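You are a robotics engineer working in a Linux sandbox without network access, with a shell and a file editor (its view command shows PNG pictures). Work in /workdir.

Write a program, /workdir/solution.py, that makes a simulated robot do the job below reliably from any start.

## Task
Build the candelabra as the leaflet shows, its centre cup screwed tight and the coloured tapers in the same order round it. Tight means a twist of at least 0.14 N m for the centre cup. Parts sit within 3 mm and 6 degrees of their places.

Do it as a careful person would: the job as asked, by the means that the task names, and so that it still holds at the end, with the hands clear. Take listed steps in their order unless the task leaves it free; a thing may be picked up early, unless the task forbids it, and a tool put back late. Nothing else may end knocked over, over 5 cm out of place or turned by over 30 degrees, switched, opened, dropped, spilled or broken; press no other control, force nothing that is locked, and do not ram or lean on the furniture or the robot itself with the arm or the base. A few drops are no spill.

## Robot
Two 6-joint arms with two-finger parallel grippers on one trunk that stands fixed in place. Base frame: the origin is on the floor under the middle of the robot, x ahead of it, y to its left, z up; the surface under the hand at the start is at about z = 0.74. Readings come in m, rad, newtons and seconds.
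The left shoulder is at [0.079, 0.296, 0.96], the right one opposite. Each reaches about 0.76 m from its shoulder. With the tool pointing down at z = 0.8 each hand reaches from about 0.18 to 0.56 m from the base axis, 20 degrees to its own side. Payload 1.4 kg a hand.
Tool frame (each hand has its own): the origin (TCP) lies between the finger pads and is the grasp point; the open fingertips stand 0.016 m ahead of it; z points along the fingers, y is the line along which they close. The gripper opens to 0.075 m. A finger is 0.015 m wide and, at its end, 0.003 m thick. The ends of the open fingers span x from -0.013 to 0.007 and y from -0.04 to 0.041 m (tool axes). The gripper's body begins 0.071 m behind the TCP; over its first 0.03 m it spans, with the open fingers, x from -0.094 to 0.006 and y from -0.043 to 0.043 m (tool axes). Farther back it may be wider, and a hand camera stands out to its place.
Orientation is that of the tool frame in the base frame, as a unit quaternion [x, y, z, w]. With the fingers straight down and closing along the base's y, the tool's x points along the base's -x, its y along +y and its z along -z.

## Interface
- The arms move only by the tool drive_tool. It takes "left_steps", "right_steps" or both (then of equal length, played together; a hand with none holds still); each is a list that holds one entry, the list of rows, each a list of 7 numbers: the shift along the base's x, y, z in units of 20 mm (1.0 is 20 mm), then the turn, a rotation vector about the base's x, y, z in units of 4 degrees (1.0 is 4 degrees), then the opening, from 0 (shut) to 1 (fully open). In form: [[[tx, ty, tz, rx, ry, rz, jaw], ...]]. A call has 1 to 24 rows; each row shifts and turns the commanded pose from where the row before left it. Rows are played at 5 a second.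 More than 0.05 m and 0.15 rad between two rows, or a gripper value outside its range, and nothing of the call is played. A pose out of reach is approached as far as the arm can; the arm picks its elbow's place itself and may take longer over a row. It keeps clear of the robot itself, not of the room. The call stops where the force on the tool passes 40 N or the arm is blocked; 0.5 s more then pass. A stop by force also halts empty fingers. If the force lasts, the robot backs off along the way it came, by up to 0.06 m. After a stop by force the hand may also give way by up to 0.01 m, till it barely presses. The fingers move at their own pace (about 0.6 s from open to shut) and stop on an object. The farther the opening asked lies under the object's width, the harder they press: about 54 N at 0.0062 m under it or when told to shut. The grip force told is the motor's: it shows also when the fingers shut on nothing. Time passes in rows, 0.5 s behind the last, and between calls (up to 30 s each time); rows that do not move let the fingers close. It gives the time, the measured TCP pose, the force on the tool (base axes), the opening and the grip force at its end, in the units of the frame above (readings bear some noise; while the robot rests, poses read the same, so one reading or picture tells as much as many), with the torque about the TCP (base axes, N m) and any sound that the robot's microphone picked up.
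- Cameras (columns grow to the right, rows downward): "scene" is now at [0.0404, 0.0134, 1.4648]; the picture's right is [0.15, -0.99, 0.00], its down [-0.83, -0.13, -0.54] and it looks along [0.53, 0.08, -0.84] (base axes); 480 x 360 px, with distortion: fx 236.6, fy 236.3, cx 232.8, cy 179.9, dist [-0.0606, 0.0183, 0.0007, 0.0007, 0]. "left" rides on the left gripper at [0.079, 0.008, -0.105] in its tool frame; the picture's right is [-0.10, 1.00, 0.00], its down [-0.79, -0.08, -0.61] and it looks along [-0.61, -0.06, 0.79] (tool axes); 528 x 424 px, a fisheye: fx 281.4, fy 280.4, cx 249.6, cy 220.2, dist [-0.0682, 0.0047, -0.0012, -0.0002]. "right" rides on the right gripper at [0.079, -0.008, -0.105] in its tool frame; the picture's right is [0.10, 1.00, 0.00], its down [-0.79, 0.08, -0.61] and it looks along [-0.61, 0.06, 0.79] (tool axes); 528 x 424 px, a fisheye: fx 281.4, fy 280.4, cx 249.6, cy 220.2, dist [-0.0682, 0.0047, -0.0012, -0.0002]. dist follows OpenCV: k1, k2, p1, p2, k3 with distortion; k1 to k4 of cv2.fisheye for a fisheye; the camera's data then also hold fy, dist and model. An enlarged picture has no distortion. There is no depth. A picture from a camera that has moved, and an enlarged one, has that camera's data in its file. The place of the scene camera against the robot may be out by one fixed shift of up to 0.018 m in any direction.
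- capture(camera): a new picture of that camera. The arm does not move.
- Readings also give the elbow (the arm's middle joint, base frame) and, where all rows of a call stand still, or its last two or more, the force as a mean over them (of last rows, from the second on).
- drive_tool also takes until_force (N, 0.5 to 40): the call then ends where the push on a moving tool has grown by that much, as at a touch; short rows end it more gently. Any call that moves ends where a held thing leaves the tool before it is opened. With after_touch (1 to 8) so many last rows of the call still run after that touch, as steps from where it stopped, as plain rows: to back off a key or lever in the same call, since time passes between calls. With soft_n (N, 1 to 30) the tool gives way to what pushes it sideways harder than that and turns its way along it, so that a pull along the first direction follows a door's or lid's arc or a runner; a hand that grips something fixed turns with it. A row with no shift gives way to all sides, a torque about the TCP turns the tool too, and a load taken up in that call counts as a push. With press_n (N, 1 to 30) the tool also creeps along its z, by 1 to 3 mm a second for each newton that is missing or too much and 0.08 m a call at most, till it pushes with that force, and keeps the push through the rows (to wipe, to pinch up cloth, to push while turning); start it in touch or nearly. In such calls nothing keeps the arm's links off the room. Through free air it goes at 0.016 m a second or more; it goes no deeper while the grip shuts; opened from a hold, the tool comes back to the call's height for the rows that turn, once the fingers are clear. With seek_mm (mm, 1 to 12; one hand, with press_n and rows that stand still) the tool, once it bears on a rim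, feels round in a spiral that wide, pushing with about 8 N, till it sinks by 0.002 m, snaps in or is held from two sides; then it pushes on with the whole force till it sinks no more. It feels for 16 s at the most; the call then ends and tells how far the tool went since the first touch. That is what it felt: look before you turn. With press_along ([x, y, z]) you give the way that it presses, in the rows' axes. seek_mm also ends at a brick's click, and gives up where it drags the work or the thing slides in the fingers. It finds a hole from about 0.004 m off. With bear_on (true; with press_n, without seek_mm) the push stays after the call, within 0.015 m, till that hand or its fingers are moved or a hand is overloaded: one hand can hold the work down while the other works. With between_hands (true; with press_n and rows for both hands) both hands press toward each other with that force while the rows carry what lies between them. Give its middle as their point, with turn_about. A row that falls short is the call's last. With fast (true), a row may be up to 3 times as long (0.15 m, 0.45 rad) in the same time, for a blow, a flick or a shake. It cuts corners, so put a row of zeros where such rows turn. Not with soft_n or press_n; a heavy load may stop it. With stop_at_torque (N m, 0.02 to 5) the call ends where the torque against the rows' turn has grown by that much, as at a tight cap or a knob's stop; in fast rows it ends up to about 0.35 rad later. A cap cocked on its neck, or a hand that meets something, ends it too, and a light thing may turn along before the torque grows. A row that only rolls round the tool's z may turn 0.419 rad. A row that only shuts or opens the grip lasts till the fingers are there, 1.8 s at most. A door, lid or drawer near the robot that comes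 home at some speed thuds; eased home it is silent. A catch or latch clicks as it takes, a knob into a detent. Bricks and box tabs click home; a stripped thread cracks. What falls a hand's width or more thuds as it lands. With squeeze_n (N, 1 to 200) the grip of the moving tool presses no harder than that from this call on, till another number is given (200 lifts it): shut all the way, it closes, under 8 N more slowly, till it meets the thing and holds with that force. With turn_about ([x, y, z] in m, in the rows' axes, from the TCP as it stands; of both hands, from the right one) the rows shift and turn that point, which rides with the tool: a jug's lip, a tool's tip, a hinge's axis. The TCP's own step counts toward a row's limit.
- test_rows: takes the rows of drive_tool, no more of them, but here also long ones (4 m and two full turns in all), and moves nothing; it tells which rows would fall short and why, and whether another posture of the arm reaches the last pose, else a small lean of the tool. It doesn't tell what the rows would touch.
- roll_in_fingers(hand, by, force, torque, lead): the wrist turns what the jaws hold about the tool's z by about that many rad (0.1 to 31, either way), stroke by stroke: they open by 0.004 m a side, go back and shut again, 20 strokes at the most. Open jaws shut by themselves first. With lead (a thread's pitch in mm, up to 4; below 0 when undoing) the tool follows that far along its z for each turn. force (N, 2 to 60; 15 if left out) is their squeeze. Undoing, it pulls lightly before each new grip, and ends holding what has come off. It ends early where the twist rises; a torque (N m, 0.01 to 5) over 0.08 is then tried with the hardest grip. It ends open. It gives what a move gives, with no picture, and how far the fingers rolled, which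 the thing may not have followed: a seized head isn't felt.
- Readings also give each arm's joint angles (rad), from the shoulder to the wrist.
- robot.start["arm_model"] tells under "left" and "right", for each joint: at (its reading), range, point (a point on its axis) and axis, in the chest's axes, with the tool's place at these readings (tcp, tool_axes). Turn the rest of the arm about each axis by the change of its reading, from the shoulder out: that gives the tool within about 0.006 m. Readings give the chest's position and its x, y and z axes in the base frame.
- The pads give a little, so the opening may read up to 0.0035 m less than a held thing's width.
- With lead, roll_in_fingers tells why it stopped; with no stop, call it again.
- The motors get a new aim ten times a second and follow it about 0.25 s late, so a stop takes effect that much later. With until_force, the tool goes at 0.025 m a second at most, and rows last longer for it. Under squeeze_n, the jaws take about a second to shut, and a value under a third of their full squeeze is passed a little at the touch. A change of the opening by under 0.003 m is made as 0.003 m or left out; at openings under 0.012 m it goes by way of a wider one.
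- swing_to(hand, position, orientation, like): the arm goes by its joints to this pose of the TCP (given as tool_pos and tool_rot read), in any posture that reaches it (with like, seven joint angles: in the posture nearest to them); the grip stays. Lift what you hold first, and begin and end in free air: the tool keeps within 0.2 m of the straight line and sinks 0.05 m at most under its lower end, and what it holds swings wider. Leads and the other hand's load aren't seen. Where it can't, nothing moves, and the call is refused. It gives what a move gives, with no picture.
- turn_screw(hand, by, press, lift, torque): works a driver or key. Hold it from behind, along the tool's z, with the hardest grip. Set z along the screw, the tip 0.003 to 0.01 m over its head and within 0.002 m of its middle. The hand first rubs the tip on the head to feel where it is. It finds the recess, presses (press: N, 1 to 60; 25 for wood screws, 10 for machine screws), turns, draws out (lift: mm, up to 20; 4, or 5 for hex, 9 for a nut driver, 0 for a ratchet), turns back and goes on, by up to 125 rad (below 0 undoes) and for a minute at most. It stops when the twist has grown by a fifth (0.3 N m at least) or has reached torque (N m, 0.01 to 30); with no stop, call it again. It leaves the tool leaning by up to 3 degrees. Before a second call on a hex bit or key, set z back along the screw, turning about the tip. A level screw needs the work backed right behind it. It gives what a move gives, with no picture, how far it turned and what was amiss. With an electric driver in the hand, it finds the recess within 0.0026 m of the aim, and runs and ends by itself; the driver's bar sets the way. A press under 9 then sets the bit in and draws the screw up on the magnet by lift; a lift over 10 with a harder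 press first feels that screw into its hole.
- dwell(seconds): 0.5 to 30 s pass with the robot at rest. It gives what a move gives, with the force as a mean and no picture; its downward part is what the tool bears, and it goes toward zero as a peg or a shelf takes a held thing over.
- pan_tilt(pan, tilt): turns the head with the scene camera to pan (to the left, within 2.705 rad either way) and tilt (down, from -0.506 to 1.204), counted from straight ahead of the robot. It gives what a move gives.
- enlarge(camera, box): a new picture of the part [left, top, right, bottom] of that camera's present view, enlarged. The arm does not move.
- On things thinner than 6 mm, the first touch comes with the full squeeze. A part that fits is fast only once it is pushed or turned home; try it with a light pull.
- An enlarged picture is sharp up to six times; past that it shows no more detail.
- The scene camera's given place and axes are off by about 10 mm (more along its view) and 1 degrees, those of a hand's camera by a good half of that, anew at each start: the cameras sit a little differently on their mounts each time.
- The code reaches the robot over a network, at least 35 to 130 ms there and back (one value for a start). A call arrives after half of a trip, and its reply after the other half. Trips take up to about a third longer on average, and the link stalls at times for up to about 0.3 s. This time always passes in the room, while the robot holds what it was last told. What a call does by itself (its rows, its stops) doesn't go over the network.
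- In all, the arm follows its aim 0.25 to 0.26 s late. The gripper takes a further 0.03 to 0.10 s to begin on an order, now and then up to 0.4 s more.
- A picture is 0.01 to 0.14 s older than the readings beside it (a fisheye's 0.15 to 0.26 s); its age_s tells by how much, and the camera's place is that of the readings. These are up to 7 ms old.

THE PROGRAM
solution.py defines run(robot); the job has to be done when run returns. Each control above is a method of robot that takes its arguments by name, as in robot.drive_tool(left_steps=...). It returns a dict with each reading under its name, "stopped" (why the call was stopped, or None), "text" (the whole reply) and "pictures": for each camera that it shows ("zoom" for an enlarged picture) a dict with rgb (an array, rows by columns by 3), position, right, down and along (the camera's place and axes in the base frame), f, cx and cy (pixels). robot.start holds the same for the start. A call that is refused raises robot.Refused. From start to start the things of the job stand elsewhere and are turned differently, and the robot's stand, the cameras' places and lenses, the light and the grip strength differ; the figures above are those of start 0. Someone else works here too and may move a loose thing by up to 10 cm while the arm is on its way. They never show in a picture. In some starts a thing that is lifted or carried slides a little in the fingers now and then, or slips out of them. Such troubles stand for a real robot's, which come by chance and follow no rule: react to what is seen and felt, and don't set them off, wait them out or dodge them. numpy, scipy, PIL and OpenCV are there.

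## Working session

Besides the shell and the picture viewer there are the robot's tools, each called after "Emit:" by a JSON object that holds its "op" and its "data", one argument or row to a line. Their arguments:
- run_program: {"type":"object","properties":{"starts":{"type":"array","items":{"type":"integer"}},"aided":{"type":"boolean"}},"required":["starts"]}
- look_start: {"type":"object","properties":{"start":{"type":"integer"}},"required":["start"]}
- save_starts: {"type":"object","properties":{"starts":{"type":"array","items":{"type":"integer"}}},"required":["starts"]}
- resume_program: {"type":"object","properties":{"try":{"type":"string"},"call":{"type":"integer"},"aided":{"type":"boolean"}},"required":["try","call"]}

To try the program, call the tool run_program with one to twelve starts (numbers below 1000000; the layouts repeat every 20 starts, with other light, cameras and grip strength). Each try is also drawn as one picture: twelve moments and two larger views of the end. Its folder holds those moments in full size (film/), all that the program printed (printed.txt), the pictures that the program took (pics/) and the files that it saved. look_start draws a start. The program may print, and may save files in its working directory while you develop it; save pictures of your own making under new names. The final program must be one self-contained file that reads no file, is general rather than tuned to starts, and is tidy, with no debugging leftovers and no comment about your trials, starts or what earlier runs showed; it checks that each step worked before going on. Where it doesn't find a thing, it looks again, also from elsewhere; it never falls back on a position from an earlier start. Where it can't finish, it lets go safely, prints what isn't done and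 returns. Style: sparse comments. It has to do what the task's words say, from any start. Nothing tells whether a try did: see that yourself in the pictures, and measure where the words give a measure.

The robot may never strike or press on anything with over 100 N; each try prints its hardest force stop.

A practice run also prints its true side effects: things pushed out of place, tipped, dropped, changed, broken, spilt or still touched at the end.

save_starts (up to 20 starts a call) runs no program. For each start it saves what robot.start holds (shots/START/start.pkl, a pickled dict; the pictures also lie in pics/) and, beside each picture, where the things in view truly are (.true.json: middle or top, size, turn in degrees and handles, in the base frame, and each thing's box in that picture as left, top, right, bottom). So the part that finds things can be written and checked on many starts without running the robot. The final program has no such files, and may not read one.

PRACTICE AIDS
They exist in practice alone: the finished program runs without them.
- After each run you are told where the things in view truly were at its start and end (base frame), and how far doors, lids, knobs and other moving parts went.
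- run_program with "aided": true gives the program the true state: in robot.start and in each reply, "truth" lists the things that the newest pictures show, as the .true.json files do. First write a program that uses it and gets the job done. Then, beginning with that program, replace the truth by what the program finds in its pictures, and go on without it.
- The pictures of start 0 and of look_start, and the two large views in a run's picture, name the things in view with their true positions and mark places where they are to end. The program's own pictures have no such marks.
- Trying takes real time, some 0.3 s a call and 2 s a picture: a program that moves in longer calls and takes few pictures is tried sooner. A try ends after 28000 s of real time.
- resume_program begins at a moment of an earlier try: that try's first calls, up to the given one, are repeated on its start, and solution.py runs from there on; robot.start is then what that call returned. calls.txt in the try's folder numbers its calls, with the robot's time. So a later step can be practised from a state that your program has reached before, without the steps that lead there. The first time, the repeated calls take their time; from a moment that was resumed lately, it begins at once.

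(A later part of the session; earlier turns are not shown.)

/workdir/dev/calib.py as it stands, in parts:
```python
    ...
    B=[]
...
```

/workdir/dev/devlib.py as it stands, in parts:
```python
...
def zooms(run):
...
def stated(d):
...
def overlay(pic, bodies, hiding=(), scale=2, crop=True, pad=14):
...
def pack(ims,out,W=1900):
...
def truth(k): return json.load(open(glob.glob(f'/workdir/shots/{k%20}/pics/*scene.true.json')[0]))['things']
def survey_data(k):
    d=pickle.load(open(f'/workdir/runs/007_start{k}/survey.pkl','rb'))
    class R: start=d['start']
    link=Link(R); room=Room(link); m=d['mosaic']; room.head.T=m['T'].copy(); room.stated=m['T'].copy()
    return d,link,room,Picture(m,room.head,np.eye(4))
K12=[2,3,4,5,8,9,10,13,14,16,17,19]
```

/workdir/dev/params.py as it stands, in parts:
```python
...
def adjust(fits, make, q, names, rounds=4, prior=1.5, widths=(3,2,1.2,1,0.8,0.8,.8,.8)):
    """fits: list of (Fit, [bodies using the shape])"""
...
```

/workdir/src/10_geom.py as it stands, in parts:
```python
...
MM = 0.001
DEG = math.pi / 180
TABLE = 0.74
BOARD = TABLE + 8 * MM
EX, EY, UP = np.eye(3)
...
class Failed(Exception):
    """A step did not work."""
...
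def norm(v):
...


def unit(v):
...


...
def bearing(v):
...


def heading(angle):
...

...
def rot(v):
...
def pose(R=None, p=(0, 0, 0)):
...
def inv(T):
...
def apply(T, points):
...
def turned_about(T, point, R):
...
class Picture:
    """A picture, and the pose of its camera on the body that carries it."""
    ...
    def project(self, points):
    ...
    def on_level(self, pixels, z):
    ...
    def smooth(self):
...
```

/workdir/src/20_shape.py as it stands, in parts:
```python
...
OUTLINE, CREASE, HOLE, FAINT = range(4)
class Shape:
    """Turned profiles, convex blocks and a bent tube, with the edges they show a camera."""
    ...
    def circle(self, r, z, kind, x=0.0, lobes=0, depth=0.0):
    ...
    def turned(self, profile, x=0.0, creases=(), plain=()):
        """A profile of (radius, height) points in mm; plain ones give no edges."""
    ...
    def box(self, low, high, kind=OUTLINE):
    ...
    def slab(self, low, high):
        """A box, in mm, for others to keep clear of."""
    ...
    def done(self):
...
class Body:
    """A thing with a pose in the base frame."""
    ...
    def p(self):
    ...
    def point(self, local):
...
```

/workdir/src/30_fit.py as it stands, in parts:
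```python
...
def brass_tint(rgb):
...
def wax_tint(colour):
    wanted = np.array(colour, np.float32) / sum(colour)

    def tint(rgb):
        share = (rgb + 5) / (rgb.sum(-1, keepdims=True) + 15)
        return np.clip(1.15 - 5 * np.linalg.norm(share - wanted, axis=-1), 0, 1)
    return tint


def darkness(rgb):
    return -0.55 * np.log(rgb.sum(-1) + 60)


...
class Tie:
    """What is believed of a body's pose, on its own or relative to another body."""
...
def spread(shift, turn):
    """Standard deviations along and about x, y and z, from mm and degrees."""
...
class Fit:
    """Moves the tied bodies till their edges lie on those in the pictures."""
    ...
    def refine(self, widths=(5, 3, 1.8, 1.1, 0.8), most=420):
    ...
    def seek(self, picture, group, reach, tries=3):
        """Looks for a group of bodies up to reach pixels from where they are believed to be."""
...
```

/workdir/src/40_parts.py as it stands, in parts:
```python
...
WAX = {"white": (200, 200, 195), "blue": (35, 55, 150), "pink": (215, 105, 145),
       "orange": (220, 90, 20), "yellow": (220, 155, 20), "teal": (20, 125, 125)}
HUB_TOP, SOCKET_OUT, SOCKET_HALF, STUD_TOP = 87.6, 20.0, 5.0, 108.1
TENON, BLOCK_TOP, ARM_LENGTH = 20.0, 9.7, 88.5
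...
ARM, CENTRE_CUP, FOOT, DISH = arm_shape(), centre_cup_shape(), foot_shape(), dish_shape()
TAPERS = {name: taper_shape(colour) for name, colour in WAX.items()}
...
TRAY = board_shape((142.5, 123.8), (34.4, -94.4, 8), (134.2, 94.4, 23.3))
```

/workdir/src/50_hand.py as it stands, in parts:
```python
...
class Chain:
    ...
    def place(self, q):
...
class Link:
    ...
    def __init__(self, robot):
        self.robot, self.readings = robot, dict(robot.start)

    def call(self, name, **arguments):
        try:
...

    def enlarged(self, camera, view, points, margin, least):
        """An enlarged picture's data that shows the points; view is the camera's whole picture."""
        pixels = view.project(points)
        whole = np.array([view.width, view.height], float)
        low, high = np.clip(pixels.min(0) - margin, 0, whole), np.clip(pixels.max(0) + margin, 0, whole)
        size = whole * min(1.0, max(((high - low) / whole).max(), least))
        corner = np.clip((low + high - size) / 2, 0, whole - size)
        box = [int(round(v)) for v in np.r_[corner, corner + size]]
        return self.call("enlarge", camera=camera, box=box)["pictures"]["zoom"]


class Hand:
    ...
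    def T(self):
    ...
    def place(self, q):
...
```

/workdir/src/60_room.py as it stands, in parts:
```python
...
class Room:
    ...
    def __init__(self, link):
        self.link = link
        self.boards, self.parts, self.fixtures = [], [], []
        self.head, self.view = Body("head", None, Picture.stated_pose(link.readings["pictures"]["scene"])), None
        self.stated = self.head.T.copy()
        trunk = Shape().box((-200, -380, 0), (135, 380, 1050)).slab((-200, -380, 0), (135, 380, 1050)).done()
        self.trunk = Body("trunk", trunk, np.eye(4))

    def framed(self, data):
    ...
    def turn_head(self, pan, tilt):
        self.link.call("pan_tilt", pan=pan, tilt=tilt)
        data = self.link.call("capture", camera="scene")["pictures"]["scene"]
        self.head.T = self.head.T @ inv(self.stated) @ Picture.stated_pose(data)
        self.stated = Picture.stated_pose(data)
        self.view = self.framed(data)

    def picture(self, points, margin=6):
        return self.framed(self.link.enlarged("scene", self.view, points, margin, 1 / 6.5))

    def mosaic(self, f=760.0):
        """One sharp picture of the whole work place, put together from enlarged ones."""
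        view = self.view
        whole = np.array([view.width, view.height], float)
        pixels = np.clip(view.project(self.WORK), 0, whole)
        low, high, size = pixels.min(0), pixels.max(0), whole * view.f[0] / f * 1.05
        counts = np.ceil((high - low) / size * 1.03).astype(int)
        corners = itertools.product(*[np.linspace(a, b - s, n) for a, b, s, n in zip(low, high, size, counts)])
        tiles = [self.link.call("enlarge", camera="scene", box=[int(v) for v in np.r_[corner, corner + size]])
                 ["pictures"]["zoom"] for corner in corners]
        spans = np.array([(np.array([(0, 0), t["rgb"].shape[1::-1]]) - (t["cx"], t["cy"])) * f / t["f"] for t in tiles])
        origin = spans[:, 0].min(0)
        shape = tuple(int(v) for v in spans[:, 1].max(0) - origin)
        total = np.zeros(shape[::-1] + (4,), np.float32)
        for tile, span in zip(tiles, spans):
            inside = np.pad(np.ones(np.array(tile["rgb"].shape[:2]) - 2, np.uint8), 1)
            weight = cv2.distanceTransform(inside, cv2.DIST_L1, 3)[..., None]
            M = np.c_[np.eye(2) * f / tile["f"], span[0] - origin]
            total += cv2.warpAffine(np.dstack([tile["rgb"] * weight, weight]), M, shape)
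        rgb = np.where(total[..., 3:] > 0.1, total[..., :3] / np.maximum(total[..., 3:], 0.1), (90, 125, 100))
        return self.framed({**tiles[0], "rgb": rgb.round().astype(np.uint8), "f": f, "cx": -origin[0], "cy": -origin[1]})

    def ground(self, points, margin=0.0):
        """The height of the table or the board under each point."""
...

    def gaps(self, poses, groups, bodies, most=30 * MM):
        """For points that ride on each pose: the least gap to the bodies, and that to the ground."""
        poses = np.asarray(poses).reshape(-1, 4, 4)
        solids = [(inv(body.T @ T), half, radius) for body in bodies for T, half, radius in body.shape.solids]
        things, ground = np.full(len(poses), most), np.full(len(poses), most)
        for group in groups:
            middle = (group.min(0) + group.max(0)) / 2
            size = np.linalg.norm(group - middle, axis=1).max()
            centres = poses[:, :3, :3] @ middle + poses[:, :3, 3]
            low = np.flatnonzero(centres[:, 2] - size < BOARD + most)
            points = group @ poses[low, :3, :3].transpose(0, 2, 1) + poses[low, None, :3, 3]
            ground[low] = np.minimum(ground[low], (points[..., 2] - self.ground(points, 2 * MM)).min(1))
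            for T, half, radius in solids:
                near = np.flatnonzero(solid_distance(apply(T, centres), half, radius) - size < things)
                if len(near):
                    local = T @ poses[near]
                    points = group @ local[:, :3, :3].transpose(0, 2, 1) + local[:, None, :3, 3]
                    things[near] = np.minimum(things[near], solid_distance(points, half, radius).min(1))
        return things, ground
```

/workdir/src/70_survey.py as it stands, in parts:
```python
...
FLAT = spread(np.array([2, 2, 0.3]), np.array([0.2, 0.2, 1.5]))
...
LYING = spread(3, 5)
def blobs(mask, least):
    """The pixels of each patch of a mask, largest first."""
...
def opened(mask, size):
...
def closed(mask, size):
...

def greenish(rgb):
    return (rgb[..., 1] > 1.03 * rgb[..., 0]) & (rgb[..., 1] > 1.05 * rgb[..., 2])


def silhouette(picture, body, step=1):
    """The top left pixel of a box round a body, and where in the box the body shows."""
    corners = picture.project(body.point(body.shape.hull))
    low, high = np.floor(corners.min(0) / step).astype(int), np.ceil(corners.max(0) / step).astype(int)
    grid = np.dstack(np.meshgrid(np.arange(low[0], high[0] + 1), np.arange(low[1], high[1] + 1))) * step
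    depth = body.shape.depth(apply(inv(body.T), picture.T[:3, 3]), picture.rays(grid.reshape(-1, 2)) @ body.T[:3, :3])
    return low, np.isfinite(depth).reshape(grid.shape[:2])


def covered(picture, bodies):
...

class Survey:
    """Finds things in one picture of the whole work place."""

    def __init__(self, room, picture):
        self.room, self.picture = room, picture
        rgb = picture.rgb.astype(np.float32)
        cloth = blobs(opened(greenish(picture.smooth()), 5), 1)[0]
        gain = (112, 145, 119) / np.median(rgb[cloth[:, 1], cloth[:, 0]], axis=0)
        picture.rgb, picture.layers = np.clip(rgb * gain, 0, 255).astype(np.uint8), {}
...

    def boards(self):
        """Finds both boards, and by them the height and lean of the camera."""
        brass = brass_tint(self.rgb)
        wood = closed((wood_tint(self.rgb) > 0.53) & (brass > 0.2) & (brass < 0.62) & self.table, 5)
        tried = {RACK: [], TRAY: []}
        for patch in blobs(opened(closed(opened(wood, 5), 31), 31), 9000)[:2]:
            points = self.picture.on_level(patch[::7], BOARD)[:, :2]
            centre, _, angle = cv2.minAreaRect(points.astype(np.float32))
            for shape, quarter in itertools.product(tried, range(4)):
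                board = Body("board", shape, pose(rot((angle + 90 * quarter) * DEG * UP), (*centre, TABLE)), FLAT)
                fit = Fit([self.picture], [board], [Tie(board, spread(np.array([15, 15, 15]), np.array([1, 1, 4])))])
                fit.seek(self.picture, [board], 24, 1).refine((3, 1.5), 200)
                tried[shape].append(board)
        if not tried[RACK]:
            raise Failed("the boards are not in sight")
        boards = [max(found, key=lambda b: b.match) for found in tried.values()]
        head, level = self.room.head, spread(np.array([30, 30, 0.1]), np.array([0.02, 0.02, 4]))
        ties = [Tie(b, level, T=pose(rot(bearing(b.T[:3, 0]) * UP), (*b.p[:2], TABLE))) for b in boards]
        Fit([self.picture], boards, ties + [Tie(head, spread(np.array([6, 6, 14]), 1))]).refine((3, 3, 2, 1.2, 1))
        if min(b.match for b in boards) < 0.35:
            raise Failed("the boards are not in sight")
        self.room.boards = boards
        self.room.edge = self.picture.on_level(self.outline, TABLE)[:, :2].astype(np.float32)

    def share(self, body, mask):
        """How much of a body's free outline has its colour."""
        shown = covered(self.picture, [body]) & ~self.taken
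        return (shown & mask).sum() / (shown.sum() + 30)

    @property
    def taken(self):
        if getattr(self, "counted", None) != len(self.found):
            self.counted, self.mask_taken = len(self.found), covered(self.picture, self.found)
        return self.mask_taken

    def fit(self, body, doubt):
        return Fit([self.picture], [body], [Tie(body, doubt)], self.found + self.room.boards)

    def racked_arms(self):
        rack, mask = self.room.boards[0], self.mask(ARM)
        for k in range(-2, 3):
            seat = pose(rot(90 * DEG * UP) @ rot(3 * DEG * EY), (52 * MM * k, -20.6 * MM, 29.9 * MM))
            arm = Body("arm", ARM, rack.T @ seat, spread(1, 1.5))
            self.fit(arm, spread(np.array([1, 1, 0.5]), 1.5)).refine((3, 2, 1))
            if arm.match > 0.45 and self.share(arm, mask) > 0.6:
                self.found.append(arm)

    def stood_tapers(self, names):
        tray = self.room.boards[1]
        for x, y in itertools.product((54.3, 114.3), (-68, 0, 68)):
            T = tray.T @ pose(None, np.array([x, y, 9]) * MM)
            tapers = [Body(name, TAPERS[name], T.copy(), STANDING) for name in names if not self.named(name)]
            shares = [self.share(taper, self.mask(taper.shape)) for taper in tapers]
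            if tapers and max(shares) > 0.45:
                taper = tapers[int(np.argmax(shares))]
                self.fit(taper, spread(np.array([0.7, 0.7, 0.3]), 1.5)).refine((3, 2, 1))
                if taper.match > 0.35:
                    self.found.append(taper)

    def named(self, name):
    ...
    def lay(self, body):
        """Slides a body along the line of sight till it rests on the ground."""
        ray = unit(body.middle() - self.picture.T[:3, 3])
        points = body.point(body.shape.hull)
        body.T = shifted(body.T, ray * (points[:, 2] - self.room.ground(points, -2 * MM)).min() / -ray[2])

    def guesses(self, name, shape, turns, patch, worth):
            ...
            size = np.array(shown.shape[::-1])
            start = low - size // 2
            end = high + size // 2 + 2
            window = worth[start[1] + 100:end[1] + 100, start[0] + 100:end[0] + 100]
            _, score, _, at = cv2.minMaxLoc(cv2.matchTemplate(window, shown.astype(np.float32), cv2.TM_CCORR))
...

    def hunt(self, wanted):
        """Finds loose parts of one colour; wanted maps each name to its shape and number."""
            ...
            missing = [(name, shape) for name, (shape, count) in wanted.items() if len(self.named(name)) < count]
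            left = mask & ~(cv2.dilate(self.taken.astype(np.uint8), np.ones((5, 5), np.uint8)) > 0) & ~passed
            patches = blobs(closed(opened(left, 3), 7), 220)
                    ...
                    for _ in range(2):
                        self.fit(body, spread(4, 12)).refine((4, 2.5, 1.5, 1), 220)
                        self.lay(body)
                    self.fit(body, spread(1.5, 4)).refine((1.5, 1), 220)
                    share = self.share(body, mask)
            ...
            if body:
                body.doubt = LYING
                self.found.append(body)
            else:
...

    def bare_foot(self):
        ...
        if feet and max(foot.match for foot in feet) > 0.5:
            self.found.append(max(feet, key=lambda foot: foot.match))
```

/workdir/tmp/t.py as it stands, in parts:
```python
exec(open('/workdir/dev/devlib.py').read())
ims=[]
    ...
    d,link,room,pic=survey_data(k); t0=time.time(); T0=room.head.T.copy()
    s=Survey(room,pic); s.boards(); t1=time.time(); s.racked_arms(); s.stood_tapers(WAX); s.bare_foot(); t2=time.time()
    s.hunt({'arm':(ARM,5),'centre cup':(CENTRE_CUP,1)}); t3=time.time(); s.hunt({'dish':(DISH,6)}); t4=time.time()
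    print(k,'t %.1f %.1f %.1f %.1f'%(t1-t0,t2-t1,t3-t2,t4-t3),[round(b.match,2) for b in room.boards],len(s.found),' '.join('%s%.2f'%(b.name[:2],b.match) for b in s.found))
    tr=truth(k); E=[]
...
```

View /workdir/tmp/a.png

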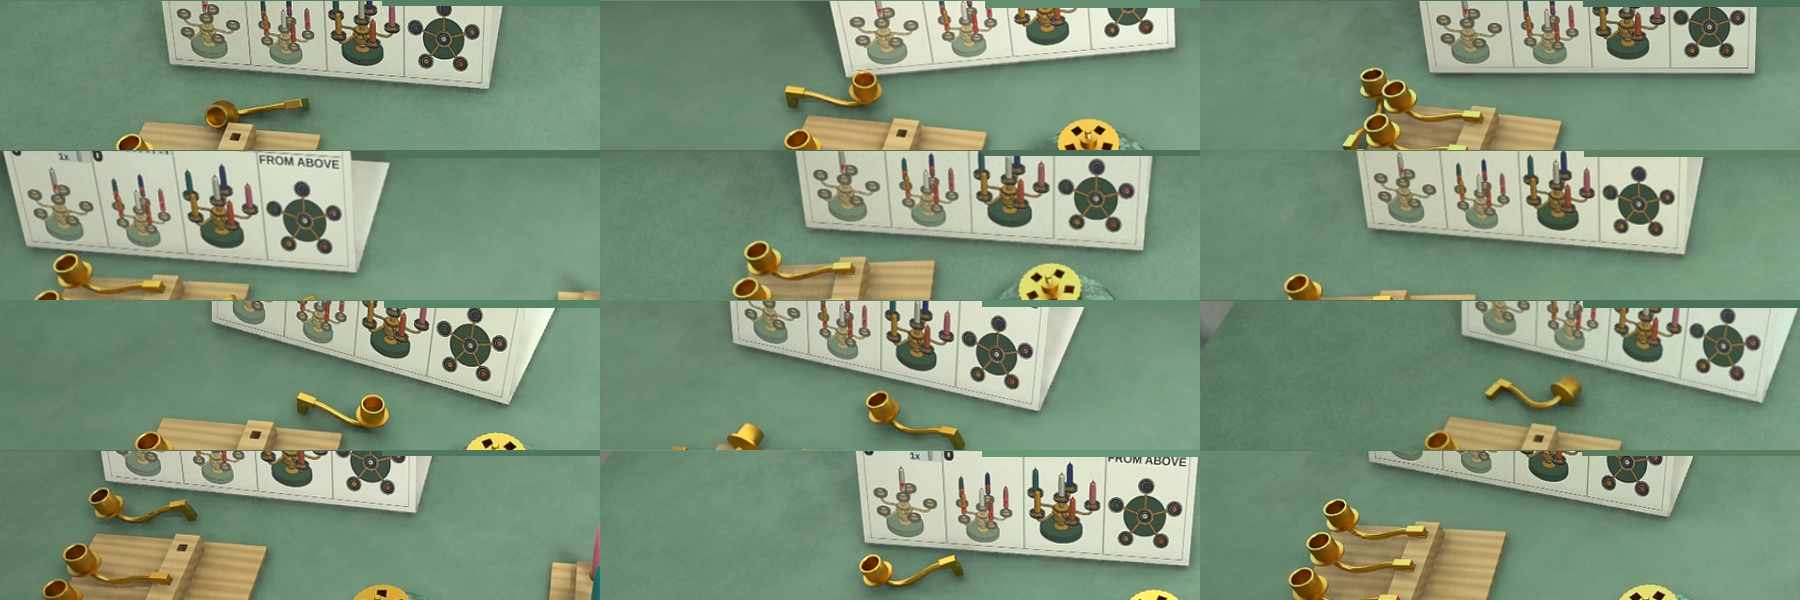

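```bash
cd /workdir && python3 - <<'EOF'
s=open('src/40_parts.py').read()
a=s.index('WAX = {'); b=s.index('HUB_TOP,')
s=s[:a]+'''WAX = {"white": (195, 198, 180), "blue": (40, 60, 133), "pink": (185, 105, 128),
       "orange": (189, 85, 17), "yellow": (196, 139, 8), "teal": (26, 111, 106)}
'''+s[b:]
open('src/40_parts.py','w').write(s)

s=open('src/30_fit.py').read()
s=s.replace('''    wanted = np.array(colour, np.float32) / sum(colour)
''','''    wanted = (np.array(colour, np.float32) + 5) / (sum(colour) + 15)
''')
s=s.replace('''def darkness(rgb):''','''def greenish(rgb):
    return (rgb[..., 1] > 1.03 * rgb[..., 0]) & (rgb[..., 1] > 1.05 * rgb[..., 2])


def colour_gain(rgb):
    """What makes the green of the table the same for each camera."""
    green = rgb[greenish(cv2.blur(rgb, (5, 5))) & (rgb[..., 1] > 60)]
    return np.array([112, 145, 119]) / np.median(green, axis=0) if len(green) > 2000 else np.ones(3)


def darkness(rgb):''')
open('src/30_fit.py','w').write(s)

s=open('src/50_hand.py').read()
s=s.replace('''        self.robot, self.readings = robot, dict(robot.start)
''','''        self.robot, self.readings = robot, dict(robot.start)
        self.gains = {camera: colour_gain(data["rgb"]) for camera, data in robot.start["pictures"].items()}
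''')
s=s.replace('''    def enlarged(self, camera, view, points, margin, least):''','''    def enlarge(self, camera, box):
        data = self.call("enlarge", camera=camera, box=[int(round(v)) for v in box])["pictures"]["zoom"]
        return {**data, "rgb": np.clip(data["rgb"] * self.gains[camera], 0, 255).astype(np.uint8)}

    def close_up(self, camera, view, points, margin, least):''')
s=s.replace('''        box = [int(round(v)) for v in np.r_[corner, corner + size]]
        return self.call("enlarge", camera=camera, box=box)["pictures"]["zoom"]
''','''        return self.enlarge(camera, np.r_[corner, corner + size])
''')
s=s.replace("self.link.enlarged(","self.link.close_up(")
open('src/50_hand.py','w').write(s)

s=open('src/60_room.py').read()
s=s.replace("self.link.enlarged(","self.link.close_up(")
s=s.replace('''        tiles = [self.link.call("enlarge", camera="scene", box=[int(v) for v in np.r_[corner, corner + size]])
                 ["pictures"]["zoom"] for corner in corners]
''','''        tiles = [self.link.enlarge("scene", np.r_[corner, corner + size]) for corner in corners]
''')
s=s.replace('''        self.view = self.framed(data)
''','''        self.view = self.framed(data)
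        self.link.gains["scene"] = colour_gain(data["rgb"])
''')
s=s.replace("(90, 125, 100))","(112, 145, 119))")
s=s.replace('''    def gaps(self''','''    def inside(self, point):
        """How far a point is from the table's edge, inward."""
        return cv2.pointPolygonTest(self.edge, (float(point[0]), float(point[1])), True)

    def gaps(self''')
s=s.replace("self.boards, self.parts, self.fixtures = [], [], []","self.boards, self.parts, self.fixtures, self.edge = [], [], [], None")
open('src/60_room.py','w').write(s)

s=open('src/70_survey.py').read()
a=s.index('def greenish'); b=s.index('def silhouette')
s=s[:a]+'''def grown(mask, size):
    return cv2.dilate(mask.astype(np.uint8), np.ones((size, size), np.uint8)) > 0


def filled(mask, pixels):
    """A mask of the convex hull of some pixels."""
    return cv2.fillConvexPoly(np.zeros(mask.shape[:2], np.uint8), cv2.convexHull(pixels.astype(np.int32)), 1) > 0


'''+s[b:]
a=s.index('class Survey:'); b=s.index('    def boards(self)')
s=s[:a]+'''def read_order(picture):
    """The colours in the leaflet's view from above, clockwise, or None."""
    rgb = picture.smooth()
    light = rgb.sum(-1)
    patches = blobs(opened(closed(light < 0.66 * np.percentile(light, 80), 5), 9), 100)
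    middles = np.array([patch.mean(0) for patch in patches])
    names = [name for name in WAX if name != "white"]
    for patch, middle in zip(patches, middles):
        radius = math.sqrt(len(patch) / math.pi)
        cups = [i for i, other in enumerate(patches)
                if 1.1 < norm(middles[i] - middle) / radius < 2.1 and 0.07 < len(other) / len(patch) < 0.3]
        if len(cups) != 5 or norm(middles[cups].mean(0) - middle) > 0.3 * radius:
            continue
        cups.sort(key=lambda i: bearing(middles[i] - middle))
        hues = []
        for i in cups:
            inner = patches[i][np.linalg.norm(patches[i] - middles[i], axis=1) < 0.14 * radius]
            colours = rgb[inner[:, 1], inner[:, 0]]
            hues.append(unit((colours - colours.mean(1, keepdims=True)).mean(0)))
        likeness = np.array(hues) @ unit([WAX[name] - np.mean(WAX[name]) for name in names]).T
        best = max(itertools.permutations(range(5)), key=lambda order: likeness[range(5), order].sum())
        if likeness[range(5), best].min() > 0.6:
            return [names[i] for i in best]
    return None


class Survey:
    """Finds things in one picture of the whole work place."""

    def __init__(self, room, picture):
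        self.room, self.picture, self.rgb = room, picture, picture.smooth()
        cloth = blobs(opened(greenish(self.rgb), 15), 20000)
        if not cloth:
            raise Failed("the table is not in sight")
        self.outline = cv2.convexHull(cloth[0].astype(np.int32))[:, 0]
        self.table = filled(self.rgb, self.outline)
        self.found, self.taken = [], np.zeros_like(self.table)

    def add(self, body):
        self.found.append(body)
        self.taken |= covered(self.picture, [body])

    def mask(self, shape):
        """Where the picture has a shape's colour."""
        tint = shape.tint(self.rgb)
        if shape.tint is brass_tint:
            off_boards = ~grown(covered(self.picture, self.room.boards), 5)
            return (tint > np.where(off_boards, 0.25, 0.62)) & self.table
        if shape is DISH:
            return (tint > 0.5) & (self.rgb.sum(-1) < 330) & self.table
        if shape is TAPERS["white"]:
            return (tint > 0.9) & (self.rgb.min(-1) > 115) & self.table
        return (tint > 0.7) & self.table

    def leaflet(self):
        """Finds the leaflet by its lower edge, and leaves it out of all later searches."""
        paper = (self.rgb.min(-1) > 125) & (self.rgb[..., 1] < 1.1 * self.rgb[..., 0]) & (brass_tint(self.rgb) < 0.05)
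        cards = blobs(closed(opened(paper & self.table, 5), 9), 2500)
        if not cards:
            return None
        corners = cv2.approxPolyDP(cv2.convexHull(cards[0].astype(np.int32)), 3, True)[:, 0]
        sides = [(a, b) for a, b in zip(corners, np.roll(corners, -1, 0)) if b[0] < a[0]]
        right, left = self.picture.on_level(np.array(max(sides, key=lambda side: side[0][0] - side[1][0])), TABLE)
        size = (0, -5, 0), (130, norm(left - right) / MM + 5, 330)
        card = Body("leaflet", Shape().box(*size).slab(*size).done(),
                    pose(rot((bearing(left - right) - 90 * DEG) * UP), right))
        self.table &= ~(grown(filled(self.rgb, cards[0]), 3) & (brass_tint(self.rgb) < 0.7))
        self.table[:int(self.picture.project(card.point([0, 0.15, 0.035]))[1]) - 25] = False
        return card

    def clutter(self):
        """Other things on the table, as boxes to keep clear of."""
        other = self.table & ~greenish(self.rgb) & ~grown(self.taken | covered(self.picture, self.room.boards), 21)
        boxes = []
        for patch in blobs(closed(opened(other, 7), 25), 2500):
            points = self.picture.on_level(patch[::5], TABLE + 10 * MM)[:, :2]
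            centre, (a, b), angle = cv2.minAreaRect((points / MM).astype(np.float32))
            size = (-a / 2, -b / 2, 0), (a / 2, b / 2, 40)
            boxes.append(Body("clutter", Shape().box(*size).slab(*size).done(),
                              pose(rot(angle * DEG * UP), np.r_[np.array(centre) * MM, TABLE])))
        return boxes

'''+s[b:]
a=s.index('    @property\n    def taken'); b=s.index('    def fit(self, body')
s=s[:a]+s[b:]
s=s.replace("self.found.append(arm)","self.add(arm)").replace("self.found.append(taper)","self.add(taper)").replace("self.found.append(max(feet","self.add(max(feet")
s=s.replace("""                body.doubt = LYING
                self.found.append(body)""","""                body.doubt = LYING
                self.add(body)""")
s=s.replace("left = mask & ~(cv2.dilate(self.taken.astype(np.uint8), np.ones((5, 5), np.uint8)) > 0) & ~passed","left = mask & ~grown(self.taken, 5) & ~passed")
s=s.replace('''        ray = unit(body.middle() - self.picture.T[:3, 3])
''','''        if body.shape is DISH:
            body.T = turned_about(body.T, body.middle(), self.room.lean_at(body.p) @ body.T[:3, :3].T)
        ray = unit(body.middle() - self.picture.T[:3, 3])
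''')
s=s.replace("self.fit(body, spread(4, 12))","self.fit(body, spread(4, 2 if shape is DISH else 12))").replace("self.fit(body, spread(1.5, 4))","self.fit(body, spread(1.5, 2 if shape is DISH else 4))")
s=s.replace("self.room.ground(points, -2 * MM)","self.room.ground(points, -3 * MM)")
open('src/70_survey.py','w').write(s)

s=open('src/60_room.py').read()
s=s.replace('''    def inside(self, point):''','''    def lean_at(self, point):
        """How a dish leans that has its middle there: beside a board it rests on the board's edge."""
        for board in self.boards:
            local = apply(inv(board.T), point)[:2]
            out = board.T[:3, :2] @ (local - np.clip(local, -board.shape.half, board.shape.half))
            if 0.5 * MM < norm(out) < 24 * MM:
                return rot(np.cross(UP, unit(out)) * math.asin((BOARD - TABLE) / (norm(out) + 26 * MM)))
        return np.eye(3)

    def inside(self, point):''')
open('src/60_room.py','w').write(s)

s=open('dev/devlib.py').read()
s=s.replace("    return d,link,room,Picture(m,room.head,np.eye(4))","    m={**m,'rgb':np.clip(m['rgb']*colour_gain(d['whole'][0]),0,255).astype(np.uint8)}\n    return d,link,room,Picture(m,room.head,np.eye(4))")
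open('dev/devlib.py','w').write(s)
s=open('tmp/t.py').read()
s=s.replace("s.boards(); t1","s.boards(); card=s.leaflet(); t1").replace("[round(b.match,2) for b in room.boards]","card.p.round(2),[(c.p.round(2),c.shape.solids[0][1].round(2)) for c in s.clutter()]")
s=s.replace("' '.join('%s%.2f'%(b.name[:2],b.match) for b in s.found)","' '.join('%s%.2f'%(b.name[:2],b.match) for b in s.found if b.match<.7)")
open('tmp/t.py','w').write(s)
EOF
python3 tmp/t.py
```

```text
2 t 0.4 1.1 1.6 0.5 [0.71 0.11 0.74] [(array([ 0.67, -0.52,  0.74]), array([0.15, 0.08, 0.02]))] 19 di0.68 di0.69 di0.70 di0.70 di0.66
   mean [ 3.1 -1.6  0.3  2.5] maxdev [3.2 1.3 1.6 7.8]
3 t 0.4 1.1 1.6 0.4 [0.77 0.   0.74] [(array([ 0.63, -0.56,  0.74]), array([0.14, 0.08, 0.02]))] 19 di0.68 di0.68 di0.69
   mean [14.6  2.3  0.3  0.3] maxdev [4.4 2.4 2.3 4.2]
4 t 0.4 1.1 1.6 0.5 [0.75 0.03 0.74] [(array([ 0.65, -0.53,  0.74]), array([0.14, 0.08, 0.02]))] 19 ar0.69 di0.67 di0.65 di0.66 di0.67
   mean [-2.7 -8.8  0.   9.8] maxdev [ 26.   10.    2.1 112.9]
5 t 0.4 1.2 1.5 0.4 [0.61 0.27 0.74] [(array([ 0.64, -0.39,  0.74]), array([0.14, 0.08, 0.02]))] 19 di0.65 di0.68 di0.68 di0.69
   mean [ 4.8 14.6  0.4  1.4] maxdev [7.2 2.1 1.7 7. ]
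8 t 0.4 1.1 1.0 0.4 [0.66 0.04 0.74] [(array([ 0.61, -0.52,  0.74]), array([0.15, 0.08, 0.02]))] 19 di0.61 di0.66 di0.58 di0.65 di0.67
   mean [-4.8 -8.1  0.4  2.3] maxdev [4.5 3.1 1.5 7.4]
9 t 0.4 1.0 1.5 0.4 [0.68 0.12 0.74] [(array([ 0.62, -0.45,  0.74]), array([0.14, 0.08, 0.02]))] 19 di0.66 di0.68 di0.65 di0.67 di0.68
   mean [-0.6  6.   0.4  2.4] maxdev [3.2 2.8 1.6 6.7]
10 t 0.4 1.1 2.4 0.4 [0.66 0.08 0.74] [(array([ 0.64, -0.51,  0.74]), array([0.14, 0.08, 0.02]))] 19 di0.67 di0.66 di0.67 di0.67 di0.69 di0.70
   mean [12.1  2.6  0.3  2.7] maxdev [2.9 2.4 1.5 7.2]
13 t 0.4 1.1 2.2 0.4 [0.64 0.16 0.74] [(array([ 0.61, -0.46,  0.74]), array([0.14, 0.08, 0.02]))] 19 di0.69 di0.67 di0.69 di0.68
   mean [-11.    3.    0.    2.5] maxdev [3.2 2.9 1.4 6.8]
14 t 0.4 1.1 2.1 0.4 [0.68 0.02 0.74] [(array([ 0.66, -0.59,  0.74]), array([0.11, 0.09, 0.02]))] 19 ar0.59 di0.65
   mean [-12.8 -11.2   0.4   0.3] maxdev [4.2 2.  1.3 3. ]
16 t 0.4 1.0 2.0 0.3 [0.72 0.2  0.74] [(array([ 0.69, -0.4 ,  0.74]), array([0.14, 0.08, 0.02]))] 19 
   mean [9.3 9.  0.3 0.6] maxdev [3.4 1.9 1.9 1.9]
17 t 0.4 1.1 2.2 0.4 [ 0.67 -0.01  0.74] [(array([ 0.62, -0.57,  0.74]), array([0.13, 0.08, 0.02]))] 19 di0.69 di0.70 di0.66 di0.64 di0.68 di0.68
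   mean [ -1.1 -10.7   0.2   2.6] maxdev [4.  2.7 1.3 7.2]
19 t 0.4 1.1 1.6 0.4 [0.72 0.14 0.74] [(array([ 0.67, -0.46,  0.74]), array([0.14, 0.08, 0.02]))] 19 di0.64 di0.69 di0.67 di0.69 di0.68
   mean [9.5 3.9 0.4 2. ] maxdev [6.8 4.4 1.7 7.9]
```

```bash
cd /workdir && cat > tmp/t2.py <<'EOF'
exec(open('/workdir/dev/calib.py').read())
ims=[]
for k in (4,14):
    d,link,room,pic=survey_data(k); s=Survey(room,pic); s.boards(); s.leaflet(); s.racked_arms(); s.stood_tapers(WAX); s.bare_foot()
    s.hunt({'arm':(ARM,5),'centre cup':(CENTRE_CUP,1)}); s.hunt({'dish':(DISH,6)})
    for b in s.found:
        if b.name=='arm' and b.match<.7: ims+=[overlay(pic,[b],s.found,4,pad=30)]
    ims+=[overlay(pic,[b],s.found,4) for b in s.named('dish')[:2]]
S,Z=zooms('006_start2'); ims.append(cv2.resize(Z[16][1]['rgb'][50:220,160:340,::-1],None,fx=3,fy=3,interpolation=cv2.INTER_CUBIC))
ims.append(cv2.resize(Z[17][1]['rgb'][20:200,20:340,::-1],None,fx=3,fy=3,interpolation=cv2.INTER_CUBIC))
pack(ims,'tmp/a.png')
EOF
python3 tmp/t2.py
```

```text
(no output)
```

View /workdir/tmp/a.png

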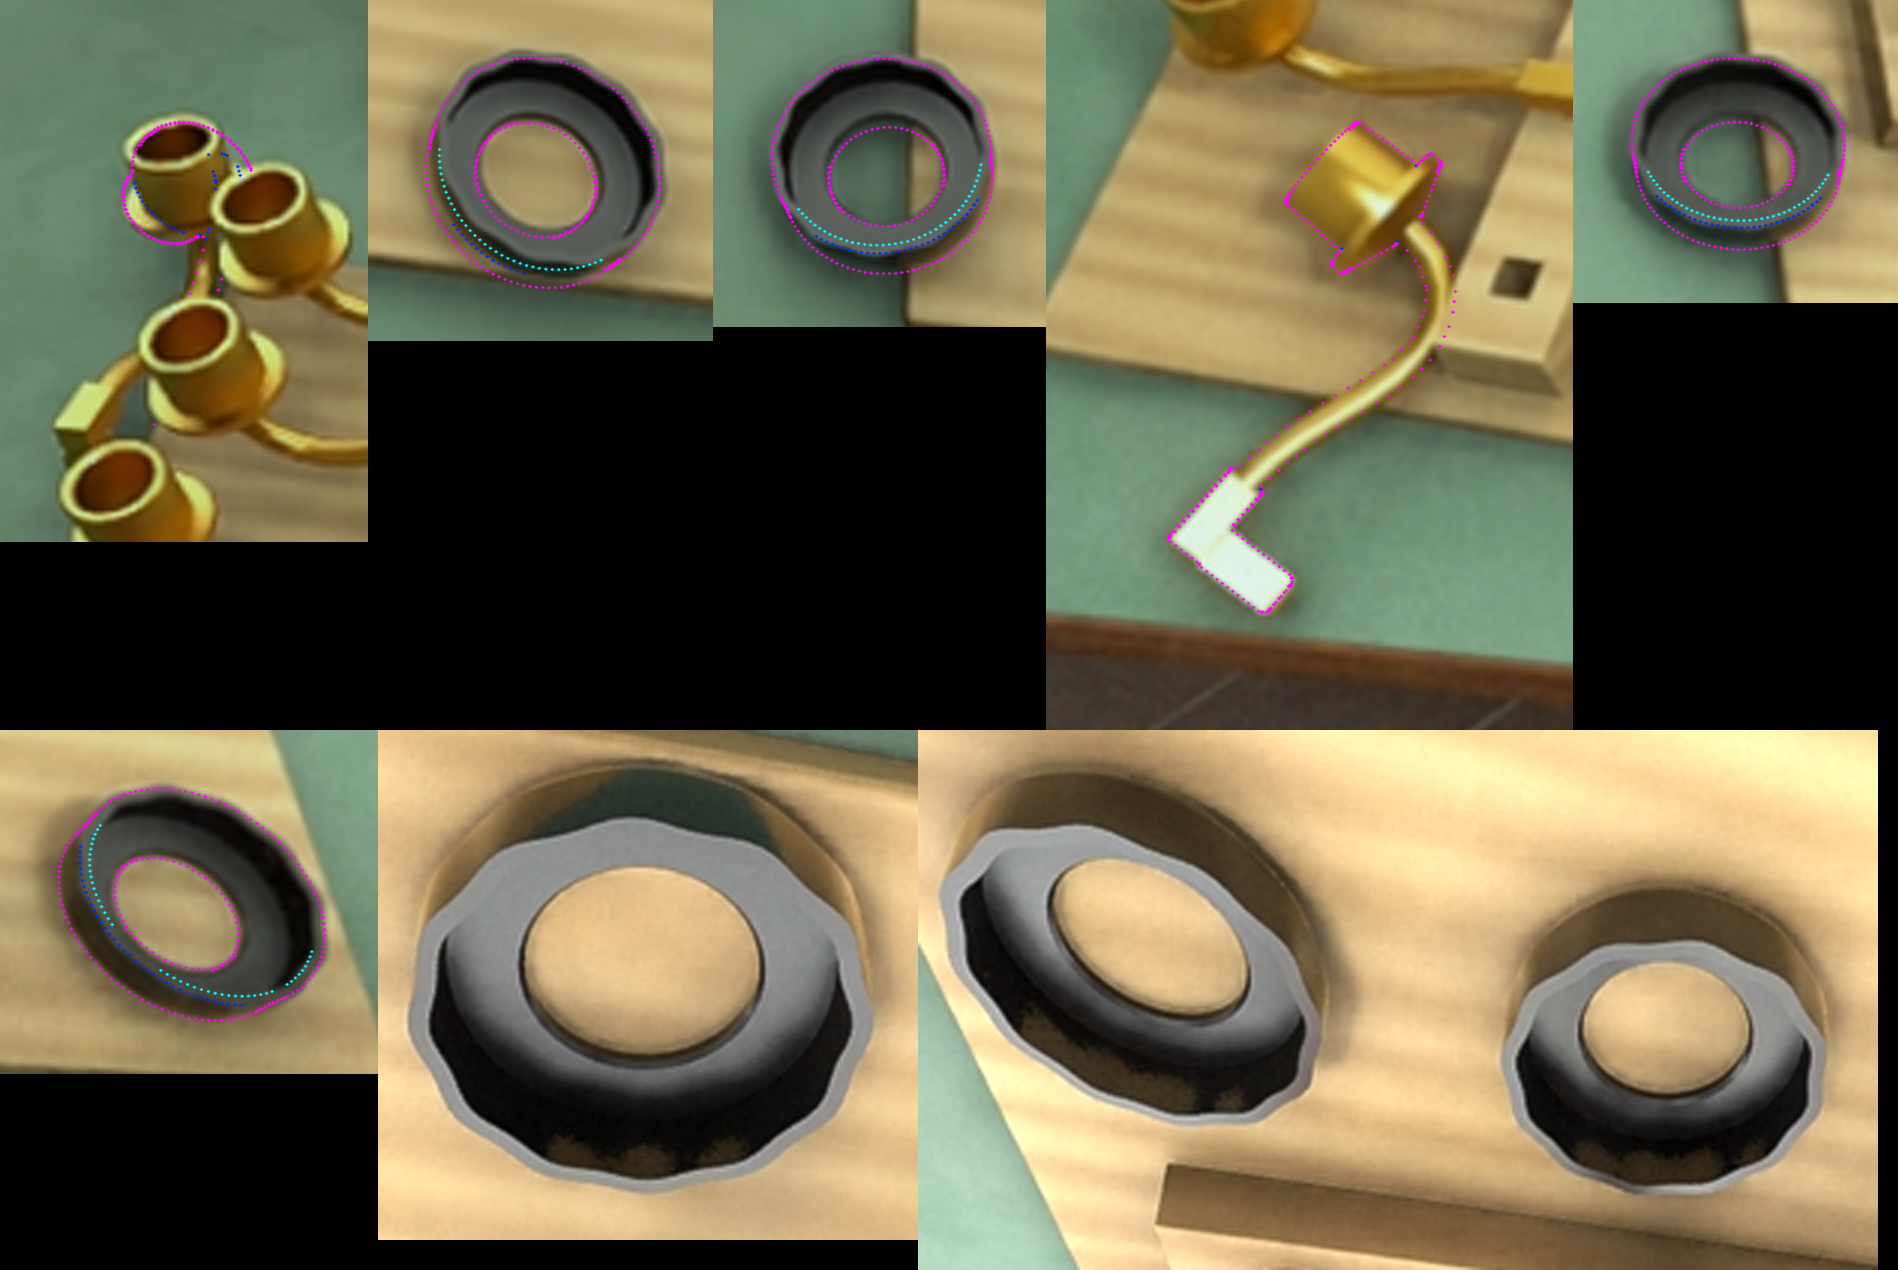

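```bash
cd /workdir && python3 - <<'EOF'
s=open('src/70_survey.py').read()
s=s.replace('''            start = low - size // 2
            end = high + size // 2 + 2
''','''            start, end = np.minimum(low, high - size) - 6, np.maximum(high, low + size) + 6
''')
open('src/70_survey.py','w').write(s)
EOF
cat > tmp/t2.py <<'EOF'
exec(open('/workdir/dev/calib.py').read())
def dsh(q):
    s=Shape(black_tint)
    s.turned([(q['hr'],0),(26,0),(q['r1'],q['h']),(q['r1']-1,q['h']),(24.3,q['fl']),(q['hr'],q['fl']),(q['hr'],0)],creases=(2,),plain=(1,3,4,6))
    s.cones[1,5]=0
    s.circle(q['r2']*MM,q['h']*MM,HOLE)
    return s.done()
q=dict(hr=14.5,r1=27,r2=25.2,h=12.5,fl=2)
fits=[]
flat=spread(np.array([3,3,.1]),np.array([.1,.1,3]))
for k,(cT,*_) in zip((7,12,13,14),pickle.load(open('tmp/init.pkl','rb'))):
    S,Z=zooms(f'005_start{k}'); cam=Body('cam',None,cT); pic=Picture(Z[3][1],cam,np.eye(4))
    B=[Body('dish',dsh(q),pose(None,[*t['centre'][:2],BOARD])) for t in truth(k) if 'dish' in t['name'] and t['tilt']==0]
    fits.append((Fit([pic],B,[Tie(b,spread(np.array([.5,.5,.1]),.1)) for b in B]),B))
S,Z=zooms('006_start2'); tr=truth(2)
tp={t['name'].split()[0]:np.array(t['centre']) for t in tr if 'taper' in t['name']}
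c=(tp['pink']+tp['orange'])/2; y2=bearing(tp['pink']-tp['yellow'])-90*DEG
tray=Body('tray',TRAY,pose(rot(y2*UP),[*(c-0.0843*heading(y2))[:2],TABLE]))
B=[Body('dish',dsh(q),pose(None,[*t['centre'][:2],BOARD])) for t in tr if 'dish' in t['name'] and t['tilt']==0]
TP=[Body(n,TAPERS[n],pose(None,[*p[:2],.749])) for n,p in tp.items()]
pics=[];ties=[Tie(b,spread(np.array([.5,.5,.1]),.1)) for b in B]+[Tie(tray,FLAT*.4)]+[Tie(b,spread(.5,1)) for b in TP]
for i in (16,17):
    pic=stated(Z[i][1]); pics.append(pic); t=Tie(pic.carrier,spread(20,5)); ties.append(t)
    F=Fit([pic],B+TP+[tray],[t]); F.seek(pic,B+TP,110,5); F.refine((8,5,3,2,1)); print(F.match)
fits.append((Fit(pics,B+TP+[tray],ties),B))
q=adjust(fits,dsh,q,list(q),6)
for b in B: b.shape=dsh(q)
pack([overlay(p,B+TP+[tray],(),1.8) for p in pics],'tmp/a.png')
EOF
python3 tmp/t2.py
```

```text
0.6511658976738901
0.7084672196497331
hr=14.06(0.02) r1=26.74(0.03) r2=30.31(0.08) h=10.36(0.06) fl=0.05(0.07)
match [np.float64(0.87), np.float64(0.85), np.float64(0.88), np.float64(0.86), np.float64(0.66)]
```

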